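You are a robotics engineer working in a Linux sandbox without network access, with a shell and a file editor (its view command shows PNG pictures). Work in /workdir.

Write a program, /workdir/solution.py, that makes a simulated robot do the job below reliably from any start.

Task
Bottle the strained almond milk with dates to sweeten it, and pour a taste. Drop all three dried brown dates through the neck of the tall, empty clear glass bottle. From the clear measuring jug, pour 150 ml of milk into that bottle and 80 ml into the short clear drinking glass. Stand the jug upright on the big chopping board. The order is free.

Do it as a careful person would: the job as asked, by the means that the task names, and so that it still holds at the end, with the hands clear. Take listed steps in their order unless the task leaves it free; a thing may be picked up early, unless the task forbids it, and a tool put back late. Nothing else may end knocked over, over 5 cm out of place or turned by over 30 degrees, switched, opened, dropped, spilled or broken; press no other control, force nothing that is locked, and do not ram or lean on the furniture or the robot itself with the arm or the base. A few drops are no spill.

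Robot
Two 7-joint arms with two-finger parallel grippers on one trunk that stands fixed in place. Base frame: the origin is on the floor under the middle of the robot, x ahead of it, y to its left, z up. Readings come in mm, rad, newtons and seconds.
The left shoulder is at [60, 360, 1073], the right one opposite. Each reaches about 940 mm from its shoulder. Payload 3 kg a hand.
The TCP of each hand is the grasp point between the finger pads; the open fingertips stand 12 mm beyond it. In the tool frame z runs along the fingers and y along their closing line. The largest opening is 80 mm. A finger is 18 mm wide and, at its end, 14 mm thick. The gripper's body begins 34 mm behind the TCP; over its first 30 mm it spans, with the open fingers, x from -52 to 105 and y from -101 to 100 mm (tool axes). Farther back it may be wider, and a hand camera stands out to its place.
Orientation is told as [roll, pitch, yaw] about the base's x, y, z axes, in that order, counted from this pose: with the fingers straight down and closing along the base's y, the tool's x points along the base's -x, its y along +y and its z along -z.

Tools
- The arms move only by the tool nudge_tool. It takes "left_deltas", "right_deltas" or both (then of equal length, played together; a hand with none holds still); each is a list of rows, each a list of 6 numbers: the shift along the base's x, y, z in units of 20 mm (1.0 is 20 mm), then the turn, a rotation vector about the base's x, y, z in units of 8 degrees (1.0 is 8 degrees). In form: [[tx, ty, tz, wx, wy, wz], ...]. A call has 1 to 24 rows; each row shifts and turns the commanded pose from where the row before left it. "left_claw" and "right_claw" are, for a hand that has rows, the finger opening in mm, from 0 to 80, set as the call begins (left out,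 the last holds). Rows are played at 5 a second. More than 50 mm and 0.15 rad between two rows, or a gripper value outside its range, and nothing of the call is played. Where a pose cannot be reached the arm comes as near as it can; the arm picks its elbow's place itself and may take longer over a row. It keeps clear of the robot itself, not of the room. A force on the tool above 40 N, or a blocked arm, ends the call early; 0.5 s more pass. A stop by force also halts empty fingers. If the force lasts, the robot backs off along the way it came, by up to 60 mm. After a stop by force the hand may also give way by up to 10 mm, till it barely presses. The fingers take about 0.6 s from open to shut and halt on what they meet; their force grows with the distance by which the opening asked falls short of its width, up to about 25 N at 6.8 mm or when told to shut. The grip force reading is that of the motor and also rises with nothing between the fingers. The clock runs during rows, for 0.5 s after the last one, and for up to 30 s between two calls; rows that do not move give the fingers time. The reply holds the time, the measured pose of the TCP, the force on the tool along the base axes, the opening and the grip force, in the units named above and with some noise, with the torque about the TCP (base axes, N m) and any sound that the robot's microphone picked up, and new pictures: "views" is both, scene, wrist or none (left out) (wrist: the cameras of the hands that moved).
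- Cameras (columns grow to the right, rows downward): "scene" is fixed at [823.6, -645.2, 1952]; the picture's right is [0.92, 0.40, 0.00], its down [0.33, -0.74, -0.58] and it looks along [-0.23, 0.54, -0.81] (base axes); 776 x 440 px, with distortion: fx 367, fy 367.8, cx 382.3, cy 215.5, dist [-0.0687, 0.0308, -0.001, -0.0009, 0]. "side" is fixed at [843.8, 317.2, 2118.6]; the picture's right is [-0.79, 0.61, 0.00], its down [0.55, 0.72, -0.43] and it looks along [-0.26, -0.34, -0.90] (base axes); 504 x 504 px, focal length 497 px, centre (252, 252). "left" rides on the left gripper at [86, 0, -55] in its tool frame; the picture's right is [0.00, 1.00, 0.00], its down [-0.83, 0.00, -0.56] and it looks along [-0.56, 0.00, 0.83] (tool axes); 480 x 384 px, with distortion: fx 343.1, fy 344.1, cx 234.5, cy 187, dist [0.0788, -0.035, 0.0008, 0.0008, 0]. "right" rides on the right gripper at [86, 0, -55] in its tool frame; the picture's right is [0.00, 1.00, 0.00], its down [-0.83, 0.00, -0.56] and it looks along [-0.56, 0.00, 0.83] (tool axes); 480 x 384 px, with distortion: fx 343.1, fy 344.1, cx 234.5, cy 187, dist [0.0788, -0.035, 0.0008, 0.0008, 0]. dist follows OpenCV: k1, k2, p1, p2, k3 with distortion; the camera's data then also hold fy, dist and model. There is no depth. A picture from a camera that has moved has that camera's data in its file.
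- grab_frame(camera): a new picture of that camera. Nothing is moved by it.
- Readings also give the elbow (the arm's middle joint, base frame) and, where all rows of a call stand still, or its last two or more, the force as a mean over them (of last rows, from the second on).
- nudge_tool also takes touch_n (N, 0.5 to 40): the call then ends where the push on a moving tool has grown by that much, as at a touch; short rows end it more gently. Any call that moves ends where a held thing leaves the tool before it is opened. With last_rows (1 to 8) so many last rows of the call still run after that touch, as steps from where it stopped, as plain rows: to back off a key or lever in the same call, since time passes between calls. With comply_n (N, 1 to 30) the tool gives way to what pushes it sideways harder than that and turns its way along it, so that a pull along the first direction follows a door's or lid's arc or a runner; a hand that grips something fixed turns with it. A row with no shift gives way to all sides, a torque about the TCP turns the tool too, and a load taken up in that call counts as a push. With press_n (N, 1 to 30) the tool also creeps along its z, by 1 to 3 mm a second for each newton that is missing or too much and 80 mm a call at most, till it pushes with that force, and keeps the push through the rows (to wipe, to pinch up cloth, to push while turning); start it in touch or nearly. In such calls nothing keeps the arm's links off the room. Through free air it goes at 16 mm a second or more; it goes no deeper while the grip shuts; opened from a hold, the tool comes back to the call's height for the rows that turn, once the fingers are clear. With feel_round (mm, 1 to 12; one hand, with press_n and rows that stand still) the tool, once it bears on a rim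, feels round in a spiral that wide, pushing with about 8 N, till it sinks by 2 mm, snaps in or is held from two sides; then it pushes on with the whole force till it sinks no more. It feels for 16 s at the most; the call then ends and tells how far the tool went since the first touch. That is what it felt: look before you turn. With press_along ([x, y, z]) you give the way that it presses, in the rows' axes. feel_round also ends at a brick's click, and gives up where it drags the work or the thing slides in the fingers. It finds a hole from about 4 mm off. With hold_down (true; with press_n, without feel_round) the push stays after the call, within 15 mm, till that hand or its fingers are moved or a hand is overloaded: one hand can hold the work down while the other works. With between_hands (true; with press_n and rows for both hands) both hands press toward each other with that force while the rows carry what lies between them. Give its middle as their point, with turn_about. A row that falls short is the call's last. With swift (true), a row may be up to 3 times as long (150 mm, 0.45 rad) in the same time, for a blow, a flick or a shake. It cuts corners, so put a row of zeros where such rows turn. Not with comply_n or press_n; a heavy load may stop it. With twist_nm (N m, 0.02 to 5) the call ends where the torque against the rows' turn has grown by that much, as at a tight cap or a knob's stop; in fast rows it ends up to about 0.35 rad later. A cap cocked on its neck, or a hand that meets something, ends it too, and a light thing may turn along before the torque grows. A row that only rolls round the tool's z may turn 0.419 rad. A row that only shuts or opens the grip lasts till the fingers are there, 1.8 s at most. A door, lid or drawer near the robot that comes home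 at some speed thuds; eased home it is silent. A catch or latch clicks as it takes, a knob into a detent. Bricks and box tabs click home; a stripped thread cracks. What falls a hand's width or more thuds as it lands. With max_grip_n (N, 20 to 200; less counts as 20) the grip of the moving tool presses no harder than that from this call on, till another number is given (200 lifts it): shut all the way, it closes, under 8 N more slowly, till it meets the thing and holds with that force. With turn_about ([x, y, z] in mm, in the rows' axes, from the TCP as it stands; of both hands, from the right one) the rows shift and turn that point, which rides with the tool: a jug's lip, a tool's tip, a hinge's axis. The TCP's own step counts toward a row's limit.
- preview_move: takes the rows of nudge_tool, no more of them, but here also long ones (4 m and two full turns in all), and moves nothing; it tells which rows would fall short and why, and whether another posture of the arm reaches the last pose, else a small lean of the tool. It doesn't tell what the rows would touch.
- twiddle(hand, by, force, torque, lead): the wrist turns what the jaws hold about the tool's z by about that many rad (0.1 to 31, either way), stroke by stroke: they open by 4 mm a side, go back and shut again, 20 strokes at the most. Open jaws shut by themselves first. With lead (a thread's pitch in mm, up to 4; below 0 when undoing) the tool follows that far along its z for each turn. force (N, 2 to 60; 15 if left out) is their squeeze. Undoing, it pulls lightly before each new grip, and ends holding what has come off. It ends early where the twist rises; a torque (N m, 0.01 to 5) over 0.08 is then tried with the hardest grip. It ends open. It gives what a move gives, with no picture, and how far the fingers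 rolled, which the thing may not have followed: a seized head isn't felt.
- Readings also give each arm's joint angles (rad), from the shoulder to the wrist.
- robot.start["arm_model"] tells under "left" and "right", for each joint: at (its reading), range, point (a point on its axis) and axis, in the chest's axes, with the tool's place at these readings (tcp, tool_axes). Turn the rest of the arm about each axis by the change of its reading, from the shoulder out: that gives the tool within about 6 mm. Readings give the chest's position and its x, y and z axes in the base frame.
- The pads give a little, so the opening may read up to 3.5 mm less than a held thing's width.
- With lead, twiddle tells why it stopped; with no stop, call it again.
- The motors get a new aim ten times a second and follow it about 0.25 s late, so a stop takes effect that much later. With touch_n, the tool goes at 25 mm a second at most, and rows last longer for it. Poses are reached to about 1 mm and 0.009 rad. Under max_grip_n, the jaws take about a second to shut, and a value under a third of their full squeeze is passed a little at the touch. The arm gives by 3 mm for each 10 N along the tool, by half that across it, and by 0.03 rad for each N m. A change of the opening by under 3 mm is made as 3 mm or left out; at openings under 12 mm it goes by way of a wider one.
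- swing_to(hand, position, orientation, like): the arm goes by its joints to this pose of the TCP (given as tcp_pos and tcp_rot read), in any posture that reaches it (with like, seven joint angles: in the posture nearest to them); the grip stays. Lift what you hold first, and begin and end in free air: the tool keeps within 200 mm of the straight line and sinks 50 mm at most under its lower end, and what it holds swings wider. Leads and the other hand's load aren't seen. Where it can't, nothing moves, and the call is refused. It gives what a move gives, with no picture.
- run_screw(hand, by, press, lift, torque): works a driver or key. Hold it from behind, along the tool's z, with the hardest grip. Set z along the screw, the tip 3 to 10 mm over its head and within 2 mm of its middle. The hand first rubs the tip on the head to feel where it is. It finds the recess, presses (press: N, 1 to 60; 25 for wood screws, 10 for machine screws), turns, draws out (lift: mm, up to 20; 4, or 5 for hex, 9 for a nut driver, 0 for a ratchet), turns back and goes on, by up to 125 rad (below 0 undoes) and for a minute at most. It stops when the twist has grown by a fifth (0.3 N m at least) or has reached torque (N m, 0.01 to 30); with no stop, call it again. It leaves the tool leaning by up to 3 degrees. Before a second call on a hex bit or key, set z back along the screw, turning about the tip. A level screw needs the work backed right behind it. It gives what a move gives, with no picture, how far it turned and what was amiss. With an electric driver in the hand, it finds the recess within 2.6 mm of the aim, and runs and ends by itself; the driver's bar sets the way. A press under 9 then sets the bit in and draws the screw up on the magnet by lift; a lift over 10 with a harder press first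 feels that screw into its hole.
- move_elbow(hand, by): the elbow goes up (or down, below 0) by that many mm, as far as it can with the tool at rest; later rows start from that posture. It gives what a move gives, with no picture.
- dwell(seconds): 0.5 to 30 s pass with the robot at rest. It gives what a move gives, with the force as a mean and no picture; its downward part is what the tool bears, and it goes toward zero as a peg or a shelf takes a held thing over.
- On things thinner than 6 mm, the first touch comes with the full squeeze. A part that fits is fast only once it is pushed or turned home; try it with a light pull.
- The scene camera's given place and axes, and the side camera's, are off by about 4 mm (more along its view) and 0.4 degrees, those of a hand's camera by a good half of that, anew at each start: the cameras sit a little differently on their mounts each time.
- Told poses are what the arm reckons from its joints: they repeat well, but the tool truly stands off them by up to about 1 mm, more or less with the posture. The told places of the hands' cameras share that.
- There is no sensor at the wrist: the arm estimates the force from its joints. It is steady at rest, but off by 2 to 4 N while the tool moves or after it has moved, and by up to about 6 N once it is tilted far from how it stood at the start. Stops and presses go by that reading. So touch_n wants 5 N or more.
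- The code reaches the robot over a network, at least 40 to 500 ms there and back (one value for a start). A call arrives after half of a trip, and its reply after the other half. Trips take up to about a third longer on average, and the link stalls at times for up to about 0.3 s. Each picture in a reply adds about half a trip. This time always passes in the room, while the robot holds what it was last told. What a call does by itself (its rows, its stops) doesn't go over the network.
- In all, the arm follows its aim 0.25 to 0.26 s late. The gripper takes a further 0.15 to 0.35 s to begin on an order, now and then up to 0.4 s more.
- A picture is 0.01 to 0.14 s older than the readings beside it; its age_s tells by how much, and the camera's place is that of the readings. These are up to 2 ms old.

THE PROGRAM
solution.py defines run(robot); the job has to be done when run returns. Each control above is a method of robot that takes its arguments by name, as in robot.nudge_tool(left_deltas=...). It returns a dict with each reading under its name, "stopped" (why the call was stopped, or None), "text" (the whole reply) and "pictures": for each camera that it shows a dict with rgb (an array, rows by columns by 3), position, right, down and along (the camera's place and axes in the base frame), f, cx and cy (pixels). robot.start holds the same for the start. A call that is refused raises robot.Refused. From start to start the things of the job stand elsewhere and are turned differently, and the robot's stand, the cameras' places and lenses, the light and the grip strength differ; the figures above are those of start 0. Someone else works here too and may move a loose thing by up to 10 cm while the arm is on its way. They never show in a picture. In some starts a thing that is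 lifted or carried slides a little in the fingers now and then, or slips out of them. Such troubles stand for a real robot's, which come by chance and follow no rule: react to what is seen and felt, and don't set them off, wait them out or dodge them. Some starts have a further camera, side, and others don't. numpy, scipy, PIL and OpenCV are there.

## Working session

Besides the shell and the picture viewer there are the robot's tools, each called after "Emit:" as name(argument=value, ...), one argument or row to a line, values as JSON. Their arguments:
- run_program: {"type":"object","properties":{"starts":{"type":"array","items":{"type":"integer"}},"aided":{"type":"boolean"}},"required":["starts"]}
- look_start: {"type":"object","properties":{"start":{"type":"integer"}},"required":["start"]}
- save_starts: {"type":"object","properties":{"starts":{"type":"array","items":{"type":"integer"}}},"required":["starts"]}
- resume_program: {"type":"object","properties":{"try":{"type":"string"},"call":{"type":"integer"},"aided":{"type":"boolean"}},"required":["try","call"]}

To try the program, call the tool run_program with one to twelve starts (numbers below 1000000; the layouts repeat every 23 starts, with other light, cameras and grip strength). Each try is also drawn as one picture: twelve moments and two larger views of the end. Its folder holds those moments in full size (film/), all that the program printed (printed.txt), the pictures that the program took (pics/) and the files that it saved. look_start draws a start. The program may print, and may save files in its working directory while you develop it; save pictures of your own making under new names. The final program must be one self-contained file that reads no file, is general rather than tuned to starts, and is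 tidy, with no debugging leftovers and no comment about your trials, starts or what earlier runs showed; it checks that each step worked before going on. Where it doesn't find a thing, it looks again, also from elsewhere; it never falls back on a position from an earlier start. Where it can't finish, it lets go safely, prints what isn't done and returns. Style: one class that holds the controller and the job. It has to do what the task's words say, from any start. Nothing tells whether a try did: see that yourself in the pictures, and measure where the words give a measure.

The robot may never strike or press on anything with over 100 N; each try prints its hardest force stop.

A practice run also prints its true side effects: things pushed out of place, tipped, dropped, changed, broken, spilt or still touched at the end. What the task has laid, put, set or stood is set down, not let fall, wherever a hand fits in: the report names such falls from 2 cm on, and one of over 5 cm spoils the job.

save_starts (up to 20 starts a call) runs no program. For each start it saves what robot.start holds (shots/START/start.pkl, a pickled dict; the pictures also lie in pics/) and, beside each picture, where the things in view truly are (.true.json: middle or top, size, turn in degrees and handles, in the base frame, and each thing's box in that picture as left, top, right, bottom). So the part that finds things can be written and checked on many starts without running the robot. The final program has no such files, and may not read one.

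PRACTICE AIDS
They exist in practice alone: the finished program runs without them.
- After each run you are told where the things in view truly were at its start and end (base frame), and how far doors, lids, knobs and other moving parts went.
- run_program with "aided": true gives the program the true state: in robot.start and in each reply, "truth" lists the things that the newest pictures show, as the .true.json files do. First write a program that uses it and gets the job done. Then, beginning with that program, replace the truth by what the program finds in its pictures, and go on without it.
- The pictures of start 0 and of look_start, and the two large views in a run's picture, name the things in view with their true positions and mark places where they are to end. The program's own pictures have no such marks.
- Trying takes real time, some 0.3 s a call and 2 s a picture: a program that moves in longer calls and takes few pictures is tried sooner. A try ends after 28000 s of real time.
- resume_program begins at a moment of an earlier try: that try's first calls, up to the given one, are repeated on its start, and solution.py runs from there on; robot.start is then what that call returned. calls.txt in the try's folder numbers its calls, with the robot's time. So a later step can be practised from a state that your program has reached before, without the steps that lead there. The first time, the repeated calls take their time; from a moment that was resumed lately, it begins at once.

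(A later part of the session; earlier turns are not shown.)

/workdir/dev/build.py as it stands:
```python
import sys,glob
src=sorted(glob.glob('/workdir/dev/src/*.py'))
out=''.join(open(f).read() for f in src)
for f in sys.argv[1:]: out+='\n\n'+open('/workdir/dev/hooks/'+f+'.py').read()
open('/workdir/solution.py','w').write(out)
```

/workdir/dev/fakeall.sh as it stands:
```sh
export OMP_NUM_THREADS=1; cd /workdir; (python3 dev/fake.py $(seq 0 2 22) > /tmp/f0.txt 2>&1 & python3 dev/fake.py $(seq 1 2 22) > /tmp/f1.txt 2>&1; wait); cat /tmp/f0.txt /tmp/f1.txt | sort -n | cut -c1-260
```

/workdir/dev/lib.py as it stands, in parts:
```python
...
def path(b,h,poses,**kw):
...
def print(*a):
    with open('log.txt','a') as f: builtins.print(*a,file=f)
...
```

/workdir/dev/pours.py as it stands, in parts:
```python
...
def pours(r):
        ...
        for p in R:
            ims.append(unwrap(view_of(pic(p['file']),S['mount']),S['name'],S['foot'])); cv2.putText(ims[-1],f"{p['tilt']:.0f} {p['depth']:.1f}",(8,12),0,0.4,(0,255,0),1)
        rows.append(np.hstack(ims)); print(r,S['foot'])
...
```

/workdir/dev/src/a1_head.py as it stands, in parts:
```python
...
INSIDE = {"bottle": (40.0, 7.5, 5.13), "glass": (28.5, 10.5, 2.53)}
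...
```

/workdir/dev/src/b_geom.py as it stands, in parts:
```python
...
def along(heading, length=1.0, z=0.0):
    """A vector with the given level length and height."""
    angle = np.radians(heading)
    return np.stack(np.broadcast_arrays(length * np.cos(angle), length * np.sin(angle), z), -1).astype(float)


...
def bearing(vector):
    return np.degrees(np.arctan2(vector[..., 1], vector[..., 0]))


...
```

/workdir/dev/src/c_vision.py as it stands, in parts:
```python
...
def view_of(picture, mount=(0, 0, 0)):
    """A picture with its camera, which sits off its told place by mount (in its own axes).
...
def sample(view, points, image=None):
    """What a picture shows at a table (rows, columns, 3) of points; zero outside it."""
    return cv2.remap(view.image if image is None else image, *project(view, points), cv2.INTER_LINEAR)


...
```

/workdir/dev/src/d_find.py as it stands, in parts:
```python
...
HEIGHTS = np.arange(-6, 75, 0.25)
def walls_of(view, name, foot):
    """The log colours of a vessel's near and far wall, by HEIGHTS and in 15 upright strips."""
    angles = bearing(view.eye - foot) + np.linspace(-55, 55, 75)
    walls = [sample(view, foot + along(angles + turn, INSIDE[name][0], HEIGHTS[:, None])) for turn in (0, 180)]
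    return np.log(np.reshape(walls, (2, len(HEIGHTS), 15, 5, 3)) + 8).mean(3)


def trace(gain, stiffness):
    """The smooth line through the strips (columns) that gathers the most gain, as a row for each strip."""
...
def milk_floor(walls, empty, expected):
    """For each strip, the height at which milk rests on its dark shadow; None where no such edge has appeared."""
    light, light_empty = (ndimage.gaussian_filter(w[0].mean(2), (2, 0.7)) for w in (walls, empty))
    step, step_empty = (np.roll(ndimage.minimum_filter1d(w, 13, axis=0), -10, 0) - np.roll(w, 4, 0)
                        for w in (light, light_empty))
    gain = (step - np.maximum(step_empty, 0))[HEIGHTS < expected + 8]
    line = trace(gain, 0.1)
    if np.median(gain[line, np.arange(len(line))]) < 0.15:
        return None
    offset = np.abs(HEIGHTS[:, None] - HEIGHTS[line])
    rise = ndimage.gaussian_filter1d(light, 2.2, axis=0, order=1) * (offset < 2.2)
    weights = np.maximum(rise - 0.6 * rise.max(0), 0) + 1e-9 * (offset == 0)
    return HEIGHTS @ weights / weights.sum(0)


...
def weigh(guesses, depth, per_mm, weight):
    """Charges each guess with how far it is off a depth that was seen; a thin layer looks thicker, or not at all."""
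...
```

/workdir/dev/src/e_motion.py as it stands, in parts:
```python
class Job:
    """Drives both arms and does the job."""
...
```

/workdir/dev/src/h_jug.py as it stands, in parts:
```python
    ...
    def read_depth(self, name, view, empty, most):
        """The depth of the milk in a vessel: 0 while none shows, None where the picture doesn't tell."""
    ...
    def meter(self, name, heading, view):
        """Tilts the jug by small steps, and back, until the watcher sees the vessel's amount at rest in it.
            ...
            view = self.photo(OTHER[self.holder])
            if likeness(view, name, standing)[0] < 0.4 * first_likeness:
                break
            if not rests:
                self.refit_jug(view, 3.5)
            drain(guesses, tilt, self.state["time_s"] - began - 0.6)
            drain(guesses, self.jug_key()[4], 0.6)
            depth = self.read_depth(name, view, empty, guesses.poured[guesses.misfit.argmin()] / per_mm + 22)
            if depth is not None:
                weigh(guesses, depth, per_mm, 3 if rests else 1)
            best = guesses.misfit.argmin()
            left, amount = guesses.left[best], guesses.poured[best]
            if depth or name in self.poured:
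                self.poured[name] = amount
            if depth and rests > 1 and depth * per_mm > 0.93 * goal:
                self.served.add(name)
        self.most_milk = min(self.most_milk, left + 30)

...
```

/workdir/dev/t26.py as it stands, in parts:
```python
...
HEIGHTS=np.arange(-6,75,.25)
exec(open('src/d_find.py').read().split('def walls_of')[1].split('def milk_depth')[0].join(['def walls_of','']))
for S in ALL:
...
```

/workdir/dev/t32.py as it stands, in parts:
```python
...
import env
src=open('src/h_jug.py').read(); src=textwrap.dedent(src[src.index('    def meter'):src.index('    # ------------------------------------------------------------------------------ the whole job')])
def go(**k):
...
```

```bash
cd /workdir; for s in 54 55 56 57 59 62 64 65 67 69 70 72; do echo -n "$s: "; grep -E " glass tilt|TOP-UP" runs/023_start$s/log.txt | sed -E 's/.*read ([0-9.]+|None).*model ([0-9]+).*rests ([0-9]).*/\1(\3)/' | xargs; done; grep -E " glass tilt|TOP-UP" runs/023_start57/log.txt | tail -13 | cut -c1-150; cd dev; cat > t39.py <<'E'
from pours import *
S=pours('023_start57')[0]
R=S['rows'][-12:]
ims=[]
for p in R:
    v=view_of(pic(p['file']),p['mount']); A,Z=np.meshgrid(np.linspace(-85,85,150),np.arange(70,-10,-.2))
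    P=p['foot']+along(bearing(v.eye-p['foot'])+np.degrees(np.arcsin(A/86)),28.5,Z); im=sample(v,P); im=np.clip(im*220/np.percentile(im,97),0,255)[...,::-1].astype(np.uint8).copy()
    cv2.putText(im,f"{p['tilt']:.0f} {p['depth']:.1f}",(8,12),0,0.5,(0,255,0),1); ims.append(im)
a=np.hstack(ims); b=np.hstack([cv2.imread(p['file']) for p in R[-3:]])
cv2.imwrite('v.png',np.vstack([a,cv2.copyMakeBorder(b,0,0,0,a.shape[1]-b.shape[1],0)]))
E
python3 t39.py
```

```text
54: 0.0(0) 0.0(0) 0.0(0) 7.3(0) 11.9(0) 18.6(0) 22.9(0) 26.3(0) 29.5(0) 32.5(0) 33.8(1) 33.5(2) 33.3(3)
55: 0.0(0) 0.0(0) None(0) 8.2(0) 13.6(0) 18.6(0) 23.9(0) 26.7(0) 30.4(0) 31.8(1) 31.3(2) 31.3(3)
56: 0.0(0) 0.0(0) 0.0(0) 0.0(0) 0.0(0) 0.0(0) 5.5(0) 8.1(0) 9.3(0) 12.2(0) 17.9(0) 18.1(1) 18.0(2) 17.9(3) TOP-UP 18.2(0) 20.2(0) 22.7(0) 25.3(0) 28.1(0) 30.3(0) 32.2(1) 32.2(2) 33.0(3)
57: 0.0(0) 0.0(0) 0.0(0) 0.0(0) 0.0(0) 0.0(0) 5.8(0) 6.3(0) 7.8(0) 13.4(0) 14.9(0) 16.2(0) 17.6(1) 17.5(2) 16.8(3) TOP-UP 16.9(0) 19.6(0) 4.6(0) 4.3(0) 4.3(0) 4.3(0) 4.4(1) 4.6(2) 32.3(3)
59: 0.0(0) 0.0(0) 0.0(0) 0.0(0) 0.0(0) None(0) None(0) 10.7(0) 14.7(0) 17.9(0) 18.1(1) 18.3(2) 17.9(3) TOP-UP 18.9(0) 18.9(0) 19.6(0) 22.6(0) 25.9(0) 27.1(0) 29.8(0) 31.1(1) 30.5(2) 32.3(3)
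62: 0.0(0) 0.0(0) 0.0(0) 7.5(0) 9.2(0) 16.6(0) 22.7(0) 26.8(0) 30.8(0) 32.7(1) 33.0(2) 33.0(3)
64: 0.0(0) 0.0(0) 0.0(0) 0.0(0) 0.0(0) 6.3(0) 7.2(0) 13.1(0) 16.2(0) 16.9(1) 15.9(2) 16.0(3) 16.5(0) 19.1(1) 18.4(2) 17.7(3) TOP-UP 17.4(0) 19.8(0) 22.4(0) 25.3(0) 28.1(0) 30.9(0) 33.3(0) 34.1(1) 34.1(2) 33.6(3)
65: 0.0(0) 0.0(0) 0.0(0) 0.0(0) None(0) 7.8(0) 14.8(0) 19.1(0) 24.1(0) 27.1(0) 29.6(0) 31.8(1) 31.3(2) 31.4(3)
67: 0.0(0) 0.0(0) 0.0(0) 0.0(0) 0.0(0) 23.4(0) 0.0(0) 6.0(0) 6.4(0) 9.7(0) 9.6(0) 12.3(0) 16.3(0) 17.1(1) 17.8(2) 17.7(3) TOP-UP 17.4(0) 18.8(0) 22.2(0) 24.9(0) 28.2(0) 31.7(0) 33.0(1) 33.0(2) 32.4(3)
69: 0.0(0) 0.0(0) 0.0(0) 7.1(0) 12.3(0) 16.1(0) 22.7(0) 25.9(0) 28.8(0) 32.8(0) 34.4(1) 33.9(2) 33.8(3)
70: 0.0(0) 0.0(0) 0.0(0) 0.0(0) 0.0(0) 17.2(0) 5.0(1) 5.7(2) 5.8(3) 5.1(0) 6.4(0) 8.4(0) 7.4(0) 11.3(0) 14.3(0) 18.8(0) 19.6(1) 18.8(2) 18.8(3) TOP-UP 19.9(0) 21.1(0) 23.2(0) 24.9(0) 26.6(0) 29.1(0) 30.8(1) 30.8(2) 28.9(3) 30.0(0) 31.4(0) 33.4(1) 33.8(2) 31.5(3)
72: 0.0(0) 0.0(0) 0.0(0) 5.3(0) 8.9(0) 16.0(0) 20.2(0) 24.9(0) 26.9(0) 30.2(0) 32.8(1) 32.1(2) 31.2(3)
   [52 t=54.8] glass tilt 57.3 read 17.6 = 45 ml model 43 left 249 excess -82 rests 1 held [0.8 1.  0. ] 0.43 floor 9.8 real 442
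   [54 t=56.0] glass tilt 57.3 read 17.5 = 44 ml model 44 left 249 excess -82 rests 2 held [0.8 1.  0. ] 0.43 floor 10.3 real 458
   [56 t=57.1] glass tilt 57.3 read 16.8 = 43 ml model 44 left 249 excess -82 rests 3 held [0.8 1.  0. ] 0.43 floor 10.3 real 464
TOP-UP
   [69 t=75.5] glass tilt 61.2 read 16.9 = 43 ml model 54 left 270 excess 15 rests 0 held [ 0.5  0.2 -0.9] 0.45 floor 10.1 real 628
   [71 t=76.8] glass tilt 62.5 read 19.6 = 50 ml model 54 left 246 excess 15 rests 0 held [ 0.   0.2 -0.2] 0.46 floor 10.1 real 653
   [73 t=77.8] glass tilt 63.2 read 4.6 = 12 ml model 59 left 232 excess 12 rests 0 held [ 0.2  0.2 -0.4] 0.46 floor -6.0 real 678
   [75 t=78.7] glass tilt 63.5 read 4.3 = 11 ml model 66 left 224 excess 10 rests 0 held [ 0.5 -1.5 -0.6] 0.44 floor -5.9 real 695
   [77 t=79.6] glass tilt 63.8 read 4.3 = 11 ml model 72 left 218 excess 8 rests 0 held [ 0.2 -0.8 -0.9] 0.45 floor -5.9 real 714
   [79 t=80.7] glass tilt 63.8 read 4.3 = 11 ml model 76 left 215 excess 5 rests 0 held [ 0. -1. -1.] 0.45 floor -5.9 real 740
   [81 t=82.0] glass tilt 59.2 read 4.4 = 11 ml model 77 left 213 excess -81 rests 1 held [ 0. -1. -1.] 0.45 floor -5.9 real 767
   [83 t=83.2] glass tilt 59.2 read 4.6 = 12 ml model 77 left 213 excess -81 rests 2 held [ 0. -1. -1.] 0.45 floor -5.9 real 788
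   [85 t=84.3] glass tilt 59.2 read 32.3 = 82 ml model 77 left 213 excess -81 rests 3 held [ 0. -1. -1.] 0.45 floor 10.2 real 796
```

View /workdir/dev/v.png

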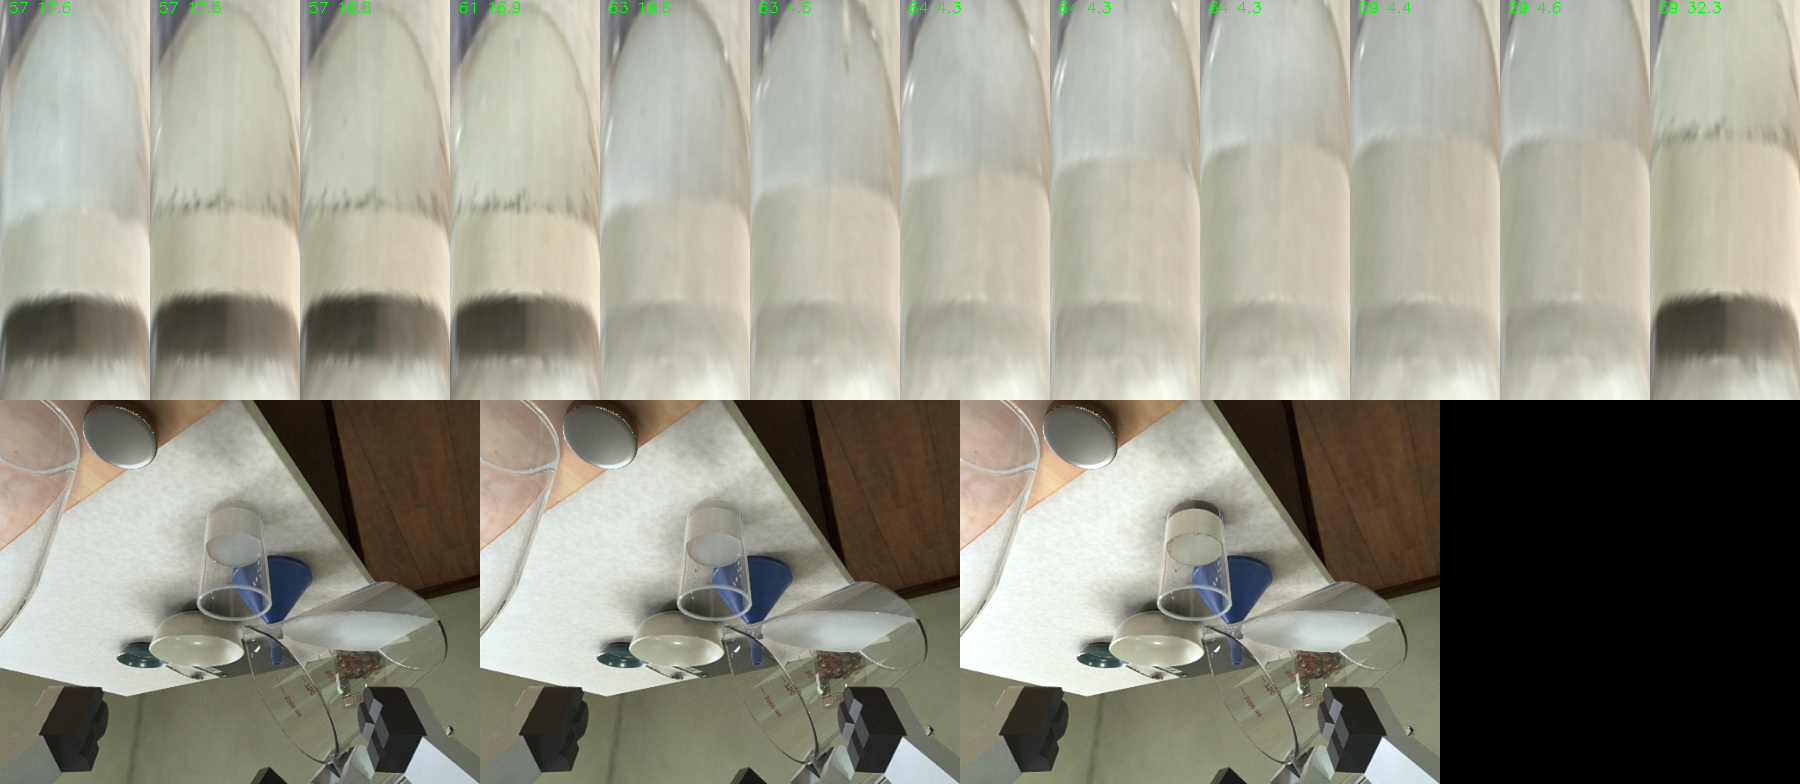

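```bash
cd /workdir/dev; cat > t40.py <<'E'
from pours import *
def mf(walls, empty, expected):
    light, light_empty = (ndimage.gaussian_filter(w[0].mean(2), (2, 0.7)) for w in (walls, empty))
    step, step_empty = (np.roll(ndimage.minimum_filter1d(w, 13, axis=0), -10, 0) - np.roll(w, 4, 0) for w in (light, light_empty))
    gain = (step - np.maximum(step_empty, 0)) - 9*(np.abs(HEIGHTS-expected)>8)[:,None]
    line = trace(gain, 0.1)
    return HEIGHTS[line].mean(), np.median(gain[line, np.arange(len(line))])
for r in sorted(glob.glob('/workdir/runs/02[023]_*')):
    r=os.path.basename(r)
    for S in pours(r):
        n=S['name']; E=walls_of(view_of(pic(S['empty']),S['mount']),n,S['foot'])
        o=[]
        for p in S['rows']:
            if np.abs(p['foot']-S['foot']).max()>0 or (o and p['t']-t>6): break
            t=p['t']
            z,g=mf(walls_of(view_of(pic(p['file']),S['mount']),n,S['foot']),E,INSIDE[n][1])
            o.append('.' if g<.15 and not p['depth'] else '%.0f:%.1f%s'%(z,g,'r'*bool(p['calm'])))
        print(r[2:3]+r[-2:],n[0],' '.join(o).replace('0.','.'))
E
python3 t40.py
```

```text
054 b 8:.0 8:.0 8:.1 8:.0 8:.0 8:.0 9:.2 9:.3 9:.8 9:1.0 9:1.0 9:1.0 9:1.0 9:1.0 9:1.0 9:.9 9:.9 9:.9 9:.9 9:.9r 9:.9r 9:.9r 9:.9r
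055 b . 9:.0 8:.0 8:.0 9:.0 9:.5 9:.6 9:.6 9:.6 9:.6 9:.6 9:.6 9:.6r 9:.6r 9:.6r 9:.4r
056 b . . . . . 8:.1 8:.5 8:.6 8:.6 8:.6 8:.6 8:.6 8:.6r 9:.7r 9:.7r 9:.7r
057 b . 0:.1 . . . 6:.1 7:.2 7:.6 7:.7 7:.7 7:.7 7:.7 7:.7 7:.7 7:.7 7:.6 7:.6 7:.6 7:.6 7:.7r 8:.7r 7:.7r 8:.7r
059 b . . . . 2:.3 2:.6 2:.6 2:.5 2:.5 2:.5 2:.5 2:.5 2:.6r 2:.6r 2:.6r 2:.6r
062 b . . . . 7:.2 7:.5 7:.5 7:.5 7:.5 7:.5 7:.5 7:.5 7:.5r 7:.5r 7:.5r 7:.5r
064 b 7:-.0 7:.0 7:.0 7:.0 7:.0 7:.5 7:.7 7:.7 7:.7 7:.7 7:.7 7:.7 8:.5r 8:.5r 8:.5r 8:.5r
065 b . . . . . . . 8:.2 8:.5 8:.6 8:.6 8:.6 8:.6 8:.6 8:.6 8:.6 8:.6 8:.6 8:.6 8:.6r 8:.7r 8:.7r 8:.7r
067 b 6:.0 6:.0 6:.0 6:.0 6:.0 6:.0 6:.0 6:.1 6:.3 6:.5 6:.8 6:.8 6:.8 6:.8 6:.8 6:.8 6:.8 6:.8 6:.8 6:.8r 7:.9r 7:.8r 7:.9r
069 b 7:.0 7:.0 7:.0 7:.0 7:.0 8:.5 8:.4 8:.4 8:.4 8:.4 8:.4 8:.4 8:.2r 8:.2r 8:.3r 8:.3r
070 b . . . . . 5:.1 5:.6 5:.8 5:.8 5:.8 5:.7 5:.8 5:.8r 5:.4r 5:.4r 5:.4r
072 b . . 1:.0 1:.0 1:.0 8:.2 8:.5 8:.7 8:.6 8:.6 8:.6 8:.6 8:.6r 8:.7r 8:.7r 8:.7r
254 b . . . 8:.5 8:.9 8:.9 8:.9 9:1.0 8:.9 8:.9 8:.9 8:.9 8:.9 8:.9r 9:1.0r 9:1.0r
254 g . 14:.7 14:.6 14:.6 14:.6 14:.6 13:.6 14:.6 14:.7r 14:.6r 14:.6r
255 b . . . 7:.5 7:.6 7:.6 7:.6 7:.6 7:.6 7:.6 7:.6 7:.6 7:.6r 7:.7r 7:.7r
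255 g . 10:.5 10:.5 10:.5 10:.5 10:.5 10:.5 10:.5 11:.5r 11:.5r 11:.5r
256 b . . . 8:.5 8:.6 8:.6 8:.6 8:.6 8:.6 8:.6 8:.6 8:.6 8:.6 9:.7r 9:.7r 9:.7r
256 g 12:.2 8:.4 8:.4 8:.4 8:.4 8:.4 8:.4 8:.4 8:.4r 9:.3r 9:.3r
257 b . . . 7:.4 7:.7 7:.7 7:.7 7:.7 7:.6 7:.7 7:.7 7:.6 7:.7r 8:.7r 8:.7r
257 g 13:.2 13:.6 13:.6 13:.6 13:.6 13:.6 13:.6 13:.6 13:.6r 14:.5r 13:.5r
262 b . . . 7:.3 7:.5 7:.5 7:.5 7:.5 7:.5 7:.5 7:.5 7:.5 7:.5 7:.6r 7:.5r 7:.5r
262 g . 10:.3 9:.3 10:.3 10:.4 9:.4 9:.3 10:.3r 10:.3r 10:.3r
265 b . . . . 7:.5 7:.6 7:.6 7:.6 7:.6 7:.6 7:.6 7:.6 7:.6 7:.6 7:.7r 8:.7r 7:.7r
265 g . 9:.5 9:.5 9:.5 9:.5 9:.5 9:.5 10:.5r 10:.5r 10:.5r
274 b . 7:.2 7:.6 7:.6 7:.5 7:.5 7:.5 7:.6 7:.5 7:.5 7:.5 7:.5 7:.6r 7:.6r 7:.6r
274 g . . . 11:.6 11:.6 11:.6 11:.6 11:.6 11:.6 11:.6r 11:.5r 11:.5r
281 b . . 6:.0 7:.1 7:.5 7:.7 7:.7 7:.7 7:.7 7:.7 7:.7 7:.7 7:.7 7:.7 7:.8r 7:.8r 7:.8r
281 g . 13:.6 13:.6 13:.6 13:.6 13:.6 13:.6 13:.6r 13:.5r 13:.5r
283 b . . . . 9:.3 8:.4 9:.4 9:.4 8:.4 8:.4 9:.4 8:.4 8:.4 9:.4 9:.4r 9:.4r 9:.4r
283 g . 14:.4 14:.4 13:.4 13:.4 13:.4 13:.4 14:.4r 14:.4r 14:.4r
284 b . . 6:.2 6:.8 6:.9 6:.9 6:.9 6:.9 6:.9 6:.9 6:.9 6:.9 7:.9r 7:.9r 7:.9r
284 g . 12:.4 12:.4 12:.5 11:.5 11:.5 12:.5 12:.5 12:.4r 12:.4r 12:.4r
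286 b . . . 8:.4 8:.8 8:.7 8:.7 8:.7 8:.7 8:.7 8:.7 8:.7 8:.8r 8:.8r 8:.8r
286 g 9:.3 9:.7 9:.7 9:.7 9:.7 9:.7 9:.7 10:.7r 9:.7r 9:.6r 8:.1 . . 9:.7r
291 b . . 5:.4 5:.7 5:.7 5:.7 5:.7 5:.7 5:.7 5:.7 5:.7 5:.7 5:.7 5:.8r 5:.8r 5:.8r
291 g . 10:.7 10:.7 10:.6 10:.7 10:.7 10:.7 10:.7 10:.6r 10:.6r 10:.6r 9:.1 9:.1r 10:.6r 10:.6r
354 g . . . 11:.8 11:.8 11:.8 11:.8 11:.8 11:.8 11:.8 11:.8r 11:.7r 11:.7r
355 g . . 12:.2 9:.6 9:.6 9:.6 9:.6 9:.6 9:.6 9:.6r 9:.5r 9:.5r
356 g . . . . . . 10:.3 10:.4 10:.5 10:.4 9:.4 11:.4r 10:.4r 10:.4r
357 g . . . . . . 11:.3 10:.6 10:.6 10:.6 10:.6 10:.6 10:.6r 10:.5r 10:.5r
359 g . . . . . 10:.3 9:.4 9:.4 9:.4 9:.4 9:.5r 10:.4r 10:.4r
362 g . . . 9:.3 8:.4 8:.4 8:.4 8:.4 8:.4 9:.4r 9:.4r 9:.4r
364 g . . . . . 10:.7 10:.6 10:.7 10:.7 10:.7r 11:.6r 11:.6r 10:.0 10:.1r 10:.0r 11:.6r
365 g . . . . 12:.2 9:.5 9:.5 9:.5 9:.5 9:.5 9:.5 9:.5r 10:.5r 10:.4r
367 g . . . . . 15:-.0 . 10:.2 9:.5 9:.6 9:.6 9:.6 9:.6 9:.5r 10:.5r 10:.5r
369 g . . . 8:.5 8:.5 8:.5 8:.5 8:.5 8:.4 8:.5 8:.5r 9:.4r 9:.4r
370 g . . . . . 9:.0 10:.3r 10:.3r 10:.3r 9:.3 9:.6 9:.7 9:.7 9:.7 9:.7 9:.7 9:.7r 9:.6r 9:.6r
372 g . . . 8:.5 7:.6 8:.6 8:.6 7:.6 7:.6 8:.6 8:.6r 8:.5r 8:.6r
```

```bash
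cd /workdir/dev; python3 - <<'E'
def sub(f,a,b):
    s=open(f).read(); assert s.count(a)==1,(f,a,s.count(a)); open(f,'w').write(s.replace(a,b))
sub('src/d_find.py','''    gain = (step - np.maximum(step_empty, 0))[HEIGHTS < expected + 8]
''','''    gain = np.where(np.abs(HEIGHTS[:, None] - expected) < 8, step - np.maximum(step_empty, 0), -1)
''')
sub('src/h_jug.py','''            if depth is not None:
                weigh(''','''            if depth is not None and depth * per_mm > amount - 35:
                weigh(''')
E
cat > t41.py <<'E'
from pours import *
class J: pass
for s in (56,57,59,64,67,70):
    S=pours(f'023_start{s}')[0]; R=S['rows']
    k=[i for i in range(1,len(R)) if R[i]['t']-R[i-1]['t']>6][0]
    j=J(); j.things={'glass':R[k]['foot']}; j.seen_floor=None; o=[]
    for p in R[k:]:
        v=view_of(pic(p['file']),p['mount']); d=Job.read_depth(j,'glass',v,np.zeros_like(walls_of(v,'glass',p['foot'])),50)
        o.append('%s@%s'%(d and round(d,1),None if j.seen_floor is None else j.seen_floor.mean().round(1)))
    print(s,*o)
E
python3 t41.py; python3 simpour.py | tail -2
```

```text
56 17.0@None 18.8@None 21.5@None 24.0@None 26.8@None 29.2@None 31.1@None 31.1@None 33.0@9.1
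57 17.0@10.1 19.6@10.1 22.2@10.1 25.3@10.1 28.1@10.1 31.0@10.1 32.4@10.1 32.1@10.1 32.3@10.2
59 18.8@8.9 18.9@8.9 19.6@8.9 22.6@8.9 25.9@8.9 27.2@8.9 29.8@8.9 31.1@8.9 30.5@8.9 32.3@8.8
64 17.4@10.6 19.8@10.6 22.4@10.6 25.3@10.6 28.1@10.6 30.9@10.6 33.3@10.6 34.2@10.6 34.1@10.6 33.6@10.6
67 17.4@9.6 18.8@9.6 22.2@9.6 24.9@9.6 28.2@9.6 31.7@9.6 33.0@9.6 33.0@9.6 32.4@9.7
70 18.3@None 21.2@7.6 23.2@7.6 24.9@7.6 26.6@7.6 29.1@7.7 30.8@7.7 30.8@7.7 28.9@8.8 30.0@8.8 31.4@8.8 33.4@7.6 33.8@7.6 31.5@8.8
bottle err [-7.1 -5.9 -3.3 -0.4  2.6  7.9 13.7] cycles 15.9 21.0 time 33.4 tops 0.095 peak [23. 31.] served 1.0
glass err [-3.6 -3.3 -2.4 -1.1  0.8  4.5  8.7] cycles 11.1 19.0 time 24.9 tops 0.26 peak [21. 28.] served 1.0
```

```bash
cd /workdir/dev
python3 build.py log stub2 trace; bash fakeall.sh | grep -v ^Done | cut -c1-70 | awk '{print $1,$2,$3,$9}' | xargs; python3 build.py log trace
```

```text
0 149 79 3 1 147 79 3 2 149 79 3 3 145 78 3 4 148 80 3 5 146 79 3 6 150 79 3 7 147 79 3 8 149 76 3 9 149 78 3 10 147 78 3 11 147 80 3 12 149 79 3 13 147 77 3 14 147 79 3 15 149 77 3 16 148 79 3 17 147 78 3 18 147 79 3 19 148 79 3 20 149 77 3 21 149 79 3 22 147 78 3
```

Emit:
run_program(
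  starts=[92,93,94,95,96,97,98,99,100,101,102,103],
)

```text
start 92: the program ran to its end; ended at 219 s after 160 calls; force stops 0; side effects: none; picture: runs/024_start92/film.png
truly, at the start (base frame, mm): dried date middle [700.0, -199.0, 928.0], turned 90.0 degrees; glass bottle middle [589.0, 28.0, 1038.0], turned 90.0 degrees; dried date middle [792.0, -198.0, 927.0], turned 91.0 degrees; dried date middle [759.0, -71.0, 928.0], turned 90.0 degrees; measuring jug middle [793.0, 223.0, 972.0], turned -160.0 degrees; drinking glass middle [544.0, 203.0, 955.0], turned -172.0 degrees; big chopping board middle [708.0, -117.0, 910.0], turned 90.0 degrees
truly, at the end (base frame, mm): dried date middle [589.0, 57.0, 935.0], turned 174.0 degrees; glass bottle middle [589.0, 28.0, 1038.0], turned 90.0 degrees; dried date middle [602.0, 40.0, 938.0], turned -173.0 degrees; dried date middle [618.0, 22.0, 938.0], turned -109.0 degrees; measuring jug middle [528.0, -100.0, 992.0], turned -155.0 degrees; drinking glass middle [544.0, 203.0, 955.0], turned -172.0 degrees; big chopping board middle [708.0, -117.0, 910.0], turned 90.0 degrees; almond jar lid middle [530.0, 640.0, 1034.0], turned 90.0 degrees; funnel middle [555.0, 368.0, 962.0], turned 90.0 degrees
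truly, parts that move: hanging ring turns from -80 (shut) to 80 (open) degrees: -0 at the start, -0 to 0.2 on the way, 0.2 at the end
Done: the dates and about 153 ml are in the bottle, about 78 ml in the glass, and the jug stands on the board.

start 93: the program ran to its end; ended at 240 s after 167 calls; force stops 0; side effects: none; picture: runs/024_start93/film.png
truly, at the start (base frame, mm): dried date middle [700.0, -199.0, 928.0], turned 90.0 degrees; glass bottle middle [589.0, 28.0, 1038.0], turned 90.0 degrees; dried date middle [792.0, -198.0, 927.0], turned 91.0 degrees; dried date middle [759.0, -71.0, 928.0], turned 90.0 degrees; measuring jug middle [746.0, 205.0, 972.0], turned 163.0 degrees; drinking glass middle [514.0, 200.0, 955.0], turned -32.0 degrees; big chopping board middle [708.0, -117.0, 910.0], turned 90.0 degrees
truly, at the end (base frame, mm): dried date middle [576.0, 40.0, 935.0], turned -175.0 degrees; glass bottle middle [589.0, 28.0, 1038.0], turned 90.0 degrees; dried date middle [608.0, 36.0, 937.0], turned 63.0 degrees; dried date middle [592.0, 1.0, 940.0], turned 175.0 degrees; measuring jug middle [527.0, -109.0, 992.0], turned -176.0 degrees; drinking glass middle [514.0, 200.0, 955.0], turned -32.0 degrees; big chopping board middle [708.0, -117.0, 910.0], turned 90.0 degrees; funnel middle [555.0, 368.0, 962.0], turned 90.0 degrees
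truly, parts that move: hanging ring turns from -80 (shut) to 80 (open) degrees: -0 at the start, -0 to 1 on the way, 1 at the end
Done: the dates and about 155 ml are in the bottle, about 79 ml in the glass, and the jug stands on the board.

start 94: the program ran to its end; ended at 236 s after 170 calls; force stops 0; side effects: none; picture: runs/024_start94/film.png
truly, at the start (base frame, mm): dried date middle [696.0, -285.0, 928.0], turned 88.0 degrees; glass bottle middle [592.0, -55.0, 1038.0], turned 88.0 degrees; dried date middle [787.0, -288.0, 927.0], turned 89.0 degrees; dried date middle [759.0, -160.0, 928.0], turned 89.0 degrees; measuring jug middle [721.0, 190.0, 972.0], turned 90.0 degrees; drinking glass middle [586.0, 187.0, 955.0], turned 110.0 degrees; big chopping board middle [706.0, -204.0, 910.0], turned 89.0 degrees
truly, at the end (base frame, mm): dried date middle [569.0, -60.0, 938.0], turned 90.0 degrees; glass bottle middle [592.0, -55.0, 1038.0], turned 88.0 degrees; dried date middle [609.0, -31.0, 937.0], turned 140.0 degrees; dried date middle [586.0, -41.0, 938.0], turned -79.0 degrees; measuring jug middle [537.0, -178.0, 992.0], turned -147.0 degrees; drinking glass middle [586.0, 187.0, 955.0], turned 110.0 degrees; big chopping board middle [706.0, -204.0, 910.0], turned 89.0 degrees; almond jar lid middle [530.0, 590.0, 1034.0], turned 90.0 degrees; funnel middle [555.0, 318.0, 962.0], turned 90.0 degrees; almond jar middle [530.0, 590.0, 969.0], turned 90.0 degrees
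truly, parts that move: hanging ring turns from -80 (shut) to 80 (open) degrees: -0 at the start, -7.8 to 3.5 on the way, 3.5 at the end
Done: the dates and about 158 ml are in the bottle, about 79 ml in the glass, and the jug stands on the board.

start 95: the program ran to its end; ended at 318 s after 177 calls; force stops 0; side effects: none; picture: runs/024_start95/film.png
truly, at the start (base frame, mm): dried date middle [701.0, -198.0, 928.0], turned 90.0 degrees; glass bottle middle [589.0, 28.0, 1038.0], turned 90.0 degrees; dried date middle [792.0, -198.0, 927.0], turned 91.0 degrees; dried date middle [759.0, -71.0, 928.0], turned 90.0 degrees; measuring jug middle [763.0, 212.0, 972.0], turned -172.0 degrees; drinking glass middle [585.0, 216.0, 955.0], turned 23.0 degrees; big chopping board middle [708.0, -117.0, 910.0], turned 90.0 degrees; bottle lid middle [526.0, 74.0, 926.0], turned 90.0 degrees
truly, at the end (base frame, mm): dried date middle [609.0, 18.0, 935.0], turned -134.0 degrees; glass bottle middle [589.0, 28.0, 1038.0], turned 90.0 degrees; dried date middle [581.0, 28.0, 938.0], turned -135.0 degrees; dried date middle [582.0, 52.0, 938.0], turned -146.0 degrees; measuring jug middle [526.0, -83.0, 992.0], turned 167.0 degrees; drinking glass middle [582.0, 217.0, 955.0], turned 22.0 degrees; big chopping board middle [708.0, -117.0, 910.0], turned 90.0 degrees; almond jar lid middle [530.0, 640.0, 1034.0], turned 90.0 degrees; funnel middle [555.0, 368.0, 962.0], turned 90.0 degrees
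truly, parts that move: hanging ring turns from -80 (shut) to 80 (open) degrees: -0 at the start, -3.4 to -0 on the way, -3.4 at the end; third peninsula chest drawer slides from 0 (shut) to 475 (open) mm: 0 at the start, 0 to 0 on the way, 0 at the end
Done: the dates and about 152 ml are in the bottle, about 79 ml in the glass, and the jug stands on the board.

start 96: the program ran to its end; ended at 244 s after 165 calls; force stops 0; side effects: none; picture: runs/024_start96/film.png
truly, at the start (base frame, mm): dried date middle [700.0, -249.0, 928.0], turned 90.0 degrees; glass bottle middle [589.0, -22.0, 1038.0], turned 90.0 degrees; dried date middle [792.0, -248.0, 927.0], turned 91.0 degrees; dried date middle [759.0, -121.0, 928.0], turned 90.0 degrees; measuring jug middle [761.0, 148.0, 972.0], turned -177.0 degrees; drinking glass middle [616.0, 141.0, 955.0], turned -5.0 degrees; big chopping board middle [708.0, -167.0, 910.0], turned 90.0 degrees; bottle lid middle [526.0, 23.0, 926.0], turned 90.0 degrees
truly, at the end (base frame, mm): dried date middle [584.0, 7.0, 938.0], turned -175.0 degrees; glass bottle middle [589.0, -22.0, 1038.0], turned 90.0 degrees; dried date middle [608.0, -34.0, 938.0], turned -95.0 degrees; dried date middle [575.0, -38.0, 938.0], turned -47.0 degrees; measuring jug middle [533.0, -150.0, 992.0], turned -149.0 degrees; drinking glass middle [616.0, 141.0, 955.0], turned -5.0 degrees; big chopping board middle [708.0, -167.0, 910.0], turned 90.0 degrees; almond jar lid middle [530.0, 590.0, 1034.0], turned 90.0 degrees; funnel middle [555.0, 318.0, 962.0], turned 90.0 degrees; almond jar middle [530.0, 590.0, 969.0], turned 90.0 degrees
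truly, parts that move: hanging ring turns from -80 (shut) to 80 (open) degrees: -0 at the start, -0 to 7.8 on the way, 3.5 at the end
Done: the dates and about 151 ml are in the bottle, about 79 ml in the glass, and the jug stands on the board.

start 97: the program ran to its end; ended at 215 s after 114 calls; force stops 0; side effects: measuring jug was dropped, not set down; picture: runs/024_start97/film.png
truly, at the start (base frame, mm): dried date middle [552.0, -21.0, 928.0], turned -86.0 degrees; glass bottle middle [679.0, -239.0, 1038.0], turned -86.0 degrees; dried date middle [461.0, -28.0, 927.0], turned -85.0 degrees; dried date middle [502.0, -152.0, 928.0], turned -85.0 degrees; measuring jug middle [701.0, 254.0, 972.0], turned -21.0 degrees; drinking glass middle [382.0, 275.0, 955.0], turned -114.0 degrees; big chopping board middle [550.0, -103.0, 910.0], turned -85.0 degrees
truly, at the end (base frame, mm): dried date middle [552.0, -21.0, 928.0], turned -86.0 degrees; glass bottle middle [679.0, -239.0, 1038.0], turned -86.0 degrees; dried date middle [461.0, -28.0, 927.0], turned -85.0 degrees; dried date middle [502.0, -152.0, 928.0], turned -85.0 degrees; measuring jug middle [720.0, 381.0, 972.0], turned 88.0 degrees; drinking glass middle [382.0, 275.0, 955.0], turned -114.0 degrees; big chopping board middle [550.0, -103.0, 910.0], turned -85.0 degrees; funnel middle [405.0, 418.0, 962.0], turned 90.0 degrees; blender cup middle [631.0, -466.0, 984.0], turned 90.0 degrees; cream bowl middle [580.0, 455.0, 932.0], turned 90.0 degrees
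truly, parts that move: hanging ring turns from -80 (shut) to 80 (open) degrees: -0 at the start, -0 to -0 on the way, -0 at the end; kitchen scale tare button slides from 0 (shut) to 2 (open) mm: -0 at the start, -0 to -0 on the way, -0 at the end
Trouble: the jug can't be taken by its handle
Not done: 3 of the dates not seen to arrive in the bottle; 150 ml not seen in the bottle, which holds about 0; 80 ml not seen in the glass, which holds about 0; the jug is not standing on the board

start 98: the program ran to its end; ended at 257 s after 165 calls; force stops 0; side effects: none; picture: runs/024_start98/film.png
truly, at the start (base frame, mm): dried date middle [750.0, -199.0, 928.0], turned 90.0 degrees; glass bottle middle [639.0, 28.0, 1038.0], turned 90.0 degrees; dried date middle [842.0, -198.0, 927.0], turned 91.0 degrees; dried date middle [809.0, -71.0, 928.0], turned 90.0 degrees; measuring jug middle [873.0, 208.0, 972.0], turned 179.0 degrees; drinking glass middle [644.0, 222.0, 955.0], turned 123.0 degrees; big chopping board middle [758.0, -117.0, 910.0], turned 90.0 degrees
truly, at the end (base frame, mm): dried date middle [656.0, 50.0, 935.0], turned 131.0 degrees; glass bottle middle [639.0, 28.0, 1038.0], turned 90.0 degrees; dried date middle [660.0, 19.0, 937.0], turned 129.0 degrees; dried date middle [634.0, 33.0, 938.0], turned -63.0 degrees; measuring jug middle [581.0, -106.0, 992.0], turned 180.0 degrees; drinking glass middle [644.0, 222.0, 955.0], turned 123.0 degrees; big chopping board middle [758.0, -117.0, 910.0], turned 90.0 degrees; almond jar lid middle [580.0, 640.0, 1034.0], turned 90.0 degrees; funnel middle [605.0, 368.0, 962.0], turned 90.0 degrees
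truly, parts that move: hanging ring turns from -80 (shut) to 80 (open) degrees: -0 at the start, -0 to -0 on the way, -0 at the end
Done: the dates and about 154 ml are in the bottle, about 79 ml in the glass, and the jug stands on the board.

start 99: the program ran to its end; ended at 269 s after 155 calls; force stops 0; side effects: none; picture: runs/024_start99/film.png
truly, at the start (base frame, mm): dried date middle [743.0, -234.0, 928.0], turned 104.0 degrees; glass bottle middle [578.0, -42.0, 1038.0], turned 104.0 degrees; dried date middle [831.0, -211.0, 927.0], turned 105.0 degrees; dried date middle [768.0, -96.0, 928.0], turned 105.0 degrees; measuring jug middle [771.0, 240.0, 972.0], turned 90.0 degrees; drinking glass middle [545.0, 230.0, 955.0], turned -161.0 degrees; big chopping board middle [730.0, -153.0, 910.0], turned 105.0 degrees
truly, at the end (base frame, mm): dried date middle [554.0, -38.0, 935.0], turned 88.0 degrees; glass bottle middle [578.0, -42.0, 1038.0], turned 104.0 degrees; dried date middle [577.0, -33.0, 938.0], turned 82.0 degrees; dried date middle [596.0, -34.0, 939.0], turned 64.0 degrees; measuring jug middle [833.0, 33.0, 992.0], turned 148.0 degrees; drinking glass middle [545.0, 230.0, 955.0], turned -161.0 degrees; big chopping board middle [730.0, -153.0, 910.0], turned 105.0 degrees; almond jar lid middle [580.0, 640.0, 1034.0], turned 90.0 degrees; funnel middle [605.0, 368.0, 962.0], turned 90.0 degrees
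truly, parts that move: hanging ring turns from -80 (shut) to 80 (open) degrees: -0 at the start, -0 to -0 on the way, -0 at the end; kitchen scale tare button slides from 0 (shut) to 2 (open) mm: -0 at the start, -0 to -0 on the way, -0 at the end
Done: the dates and about 155 ml are in the bottle, about 77 ml in the glass, and the jug stands on the board.

start 100: the program ran to its end; ended at 224 s after 168 calls; force stops 0; side effects: none; picture: runs/024_start100/film.png
truly, at the start (base frame, mm): dried date middle [647.0, -264.0, 928.0], turned 93.0 degrees; glass bottle middle [525.0, -43.0, 1038.0], turned 93.0 degrees; dried date middle [738.0, -259.0, 927.0], turned 94.0 degrees; dried date middle [700.0, -134.0, 928.0], turned 93.0 degrees; measuring jug middle [840.0, 189.0, 972.0], turned -158.0 degrees; drinking glass middle [510.0, 159.0, 955.0], turned 176.0 degrees; big chopping board middle [651.0, -182.0, 910.0], turned 93.0 degrees
truly, at the end (base frame, mm): dried date middle [510.0, -22.0, 938.0], turned -167.0 degrees; glass bottle middle [525.0, -43.0, 1038.0], turned 93.0 degrees; dried date middle [526.0, -68.0, 937.0], turned -142.0 degrees; dried date middle [515.0, -49.0, 938.0], turned -111.0 degrees; measuring jug middle [477.0, -171.0, 992.0], turned 161.0 degrees; drinking glass middle [510.0, 159.0, 955.0], turned 176.0 degrees; big chopping board middle [651.0, -182.0, 910.0], turned 93.0 degrees; almond jar lid middle [480.0, 640.0, 1034.0], turned 90.0 degrees; funnel middle [505.0, 368.0, 962.0], turned 90.0 degrees
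truly, parts that move: hanging ring turns from -80 (shut) to 80 (open) degrees: -0 at the start, -0 to -0 on the way, -0 at the end
Done: the dates and about 153 ml are in the bottle, about 80 ml in the glass, and the jug stands on the board.

start 101: the program ran to its end; ended at 218 s after 163 calls; force stops 0; side effects: none; picture: runs/024_start101/film.png
truly, at the start (base frame, mm): dried date middle [700.0, -149.0, 928.0], turned 90.0 degrees; glass bottle middle [589.0, 78.0, 1038.0], turned 90.0 degrees; dried date middle [792.0, -148.0, 927.0], turned 91.0 degrees; dried date middle [759.0, -21.0, 928.0], turned 90.0 degrees; measuring jug middle [860.0, 249.0, 972.0], turned 176.0 degrees; drinking glass middle [543.0, 274.0, 955.0], turned -148.0 degrees; big chopping board middle [708.0, -67.0, 910.0], turned 90.0 degrees
truly, at the end (base frame, mm): dried date middle [592.0, 107.0, 938.0], turned 169.0 degrees; glass bottle middle [589.0, 78.0, 1038.0], turned 90.0 degrees; dried date middle [613.0, 70.0, 938.0], turned 55.0 degrees; dried date middle [578.0, 89.0, 939.0], turned -150.0 degrees; measuring jug middle [522.0, -45.0, 992.0], turned 167.0 degrees; drinking glass middle [543.0, 274.0, 955.0], turned -148.0 degrees; big chopping board middle [708.0, -67.0, 910.0], turned 90.0 degrees; funnel middle [555.0, 418.0, 962.0], turned 90.0 degrees; almond jar lid middle [530.0, 690.0, 1034.0], turned 90.0 degrees
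truly, parts that move: hanging ring turns from -80 (shut) to 80 (open) degrees: -0 at the start, -0 to -0 on the way, -0 at the end; second peninsula chest drawer slides from 0 (shut) to 475 (open) mm: 0 at the start, 0 to 0 on the way, 0 at the end; third peninsula chest drawer slides from 0 (shut) to 475 (open) mm: 0 at the start, 0 to 0 on the way, 0 at the end
Done: the dates and about 154 ml are in the bottle, about 80 ml in the glass, and the jug stands on the board.

start 102: the program ran to its end; ended at 237 s after 161 calls; force stops 0; side effects: none; picture: runs/024_start102/film.png
truly, at the start (base frame, mm): dried date middle [663.0, -240.0, 928.0], turned 97.0 degrees; glass bottle middle [526.0, -28.0, 1038.0], turned 97.0 degrees; dried date middle [754.0, -229.0, 927.0], turned 98.0 degrees; dried date middle [706.0, -106.0, 928.0], turned 97.0 degrees; measuring jug middle [744.0, 214.0, 972.0], turned 154.0 degrees; drinking glass middle [473.0, 155.0, 955.0], turned -179.0 degrees; big chopping board middle [661.0, -158.0, 910.0], turned 97.0 degrees
truly, at the end (base frame, mm): dried date middle [511.0, -24.0, 938.0], turned -75.0 degrees; glass bottle middle [526.0, -28.0, 1038.0], turned 97.0 degrees; dried date middle [530.0, -24.0, 938.0], turned -77.0 degrees; dried date middle [548.0, -30.0, 938.0], turned -120.0 degrees; measuring jug middle [484.0, -161.0, 992.0], turned 177.0 degrees; drinking glass middle [473.0, 155.0, 955.0], turned -179.0 degrees; big chopping board middle [661.0, -158.0, 910.0], turned 97.0 degrees; almond jar lid middle [480.0, 640.0, 1034.0], turned 90.0 degrees; funnel middle [505.0, 368.0, 962.0], turned 90.0 degrees
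truly, parts that move: hanging ring turns from -80 (shut) to 80 (open) degrees: -0 at the start, -0 to 3.5 on the way, 3.5 at the end
Done: the dates and about 151 ml are in the bottle, about 81 ml in the glass, and the jug stands on the board.

start 103: the program ran to its end; ended at 237 s after 166 calls; force stops 0; side effects: none; picture: runs/024_start103/film.png
truly, at the start (base frame, mm): dried date middle [701.0, -198.0, 928.0], turned 90.0 degrees; glass bottle middle [589.0, 28.0, 1038.0], turned 90.0 degrees; dried date middle [792.0, -198.0, 927.0], turned 91.0 degrees; dried date middle [759.0, -71.0, 928.0], turned 90.0 degrees; measuring jug middle [770.0, 216.0, 972.0], turned 149.0 degrees; drinking glass middle [525.0, 223.0, 955.0], turned 100.0 degrees; big chopping board middle [708.0, -117.0, 910.0], turned 90.0 degrees
truly, at the end (base frame, mm): dried date middle [604.0, 41.0, 936.0], turned 153.0 degrees; glass bottle middle [589.0, 28.0, 1038.0], turned 90.0 degrees; dried date middle [589.0, 59.0, 938.0], turned -175.0 degrees; dried date middle [607.0, 19.0, 938.0], turned -46.0 degrees; measuring jug middle [530.0, -100.0, 992.0], turned -169.0 degrees; drinking glass middle [525.0, 223.0, 955.0], turned 100.0 degrees; big chopping board middle [708.0, -117.0, 910.0], turned 90.0 degrees; almond jar lid middle [530.0, 640.0, 1034.0], turned 90.0 degrees; funnel middle [555.0, 368.0, 962.0], turned 90.0 degrees
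truly, parts that move: hanging ring turns from -80 (shut) to 80 (open) degrees: -0 at the start, -0 to -0 on the way, -0 at the end
Done: the dates and about 156 ml are in the bottle, about 80 ml in the glass, and the jug stands on the board.
```

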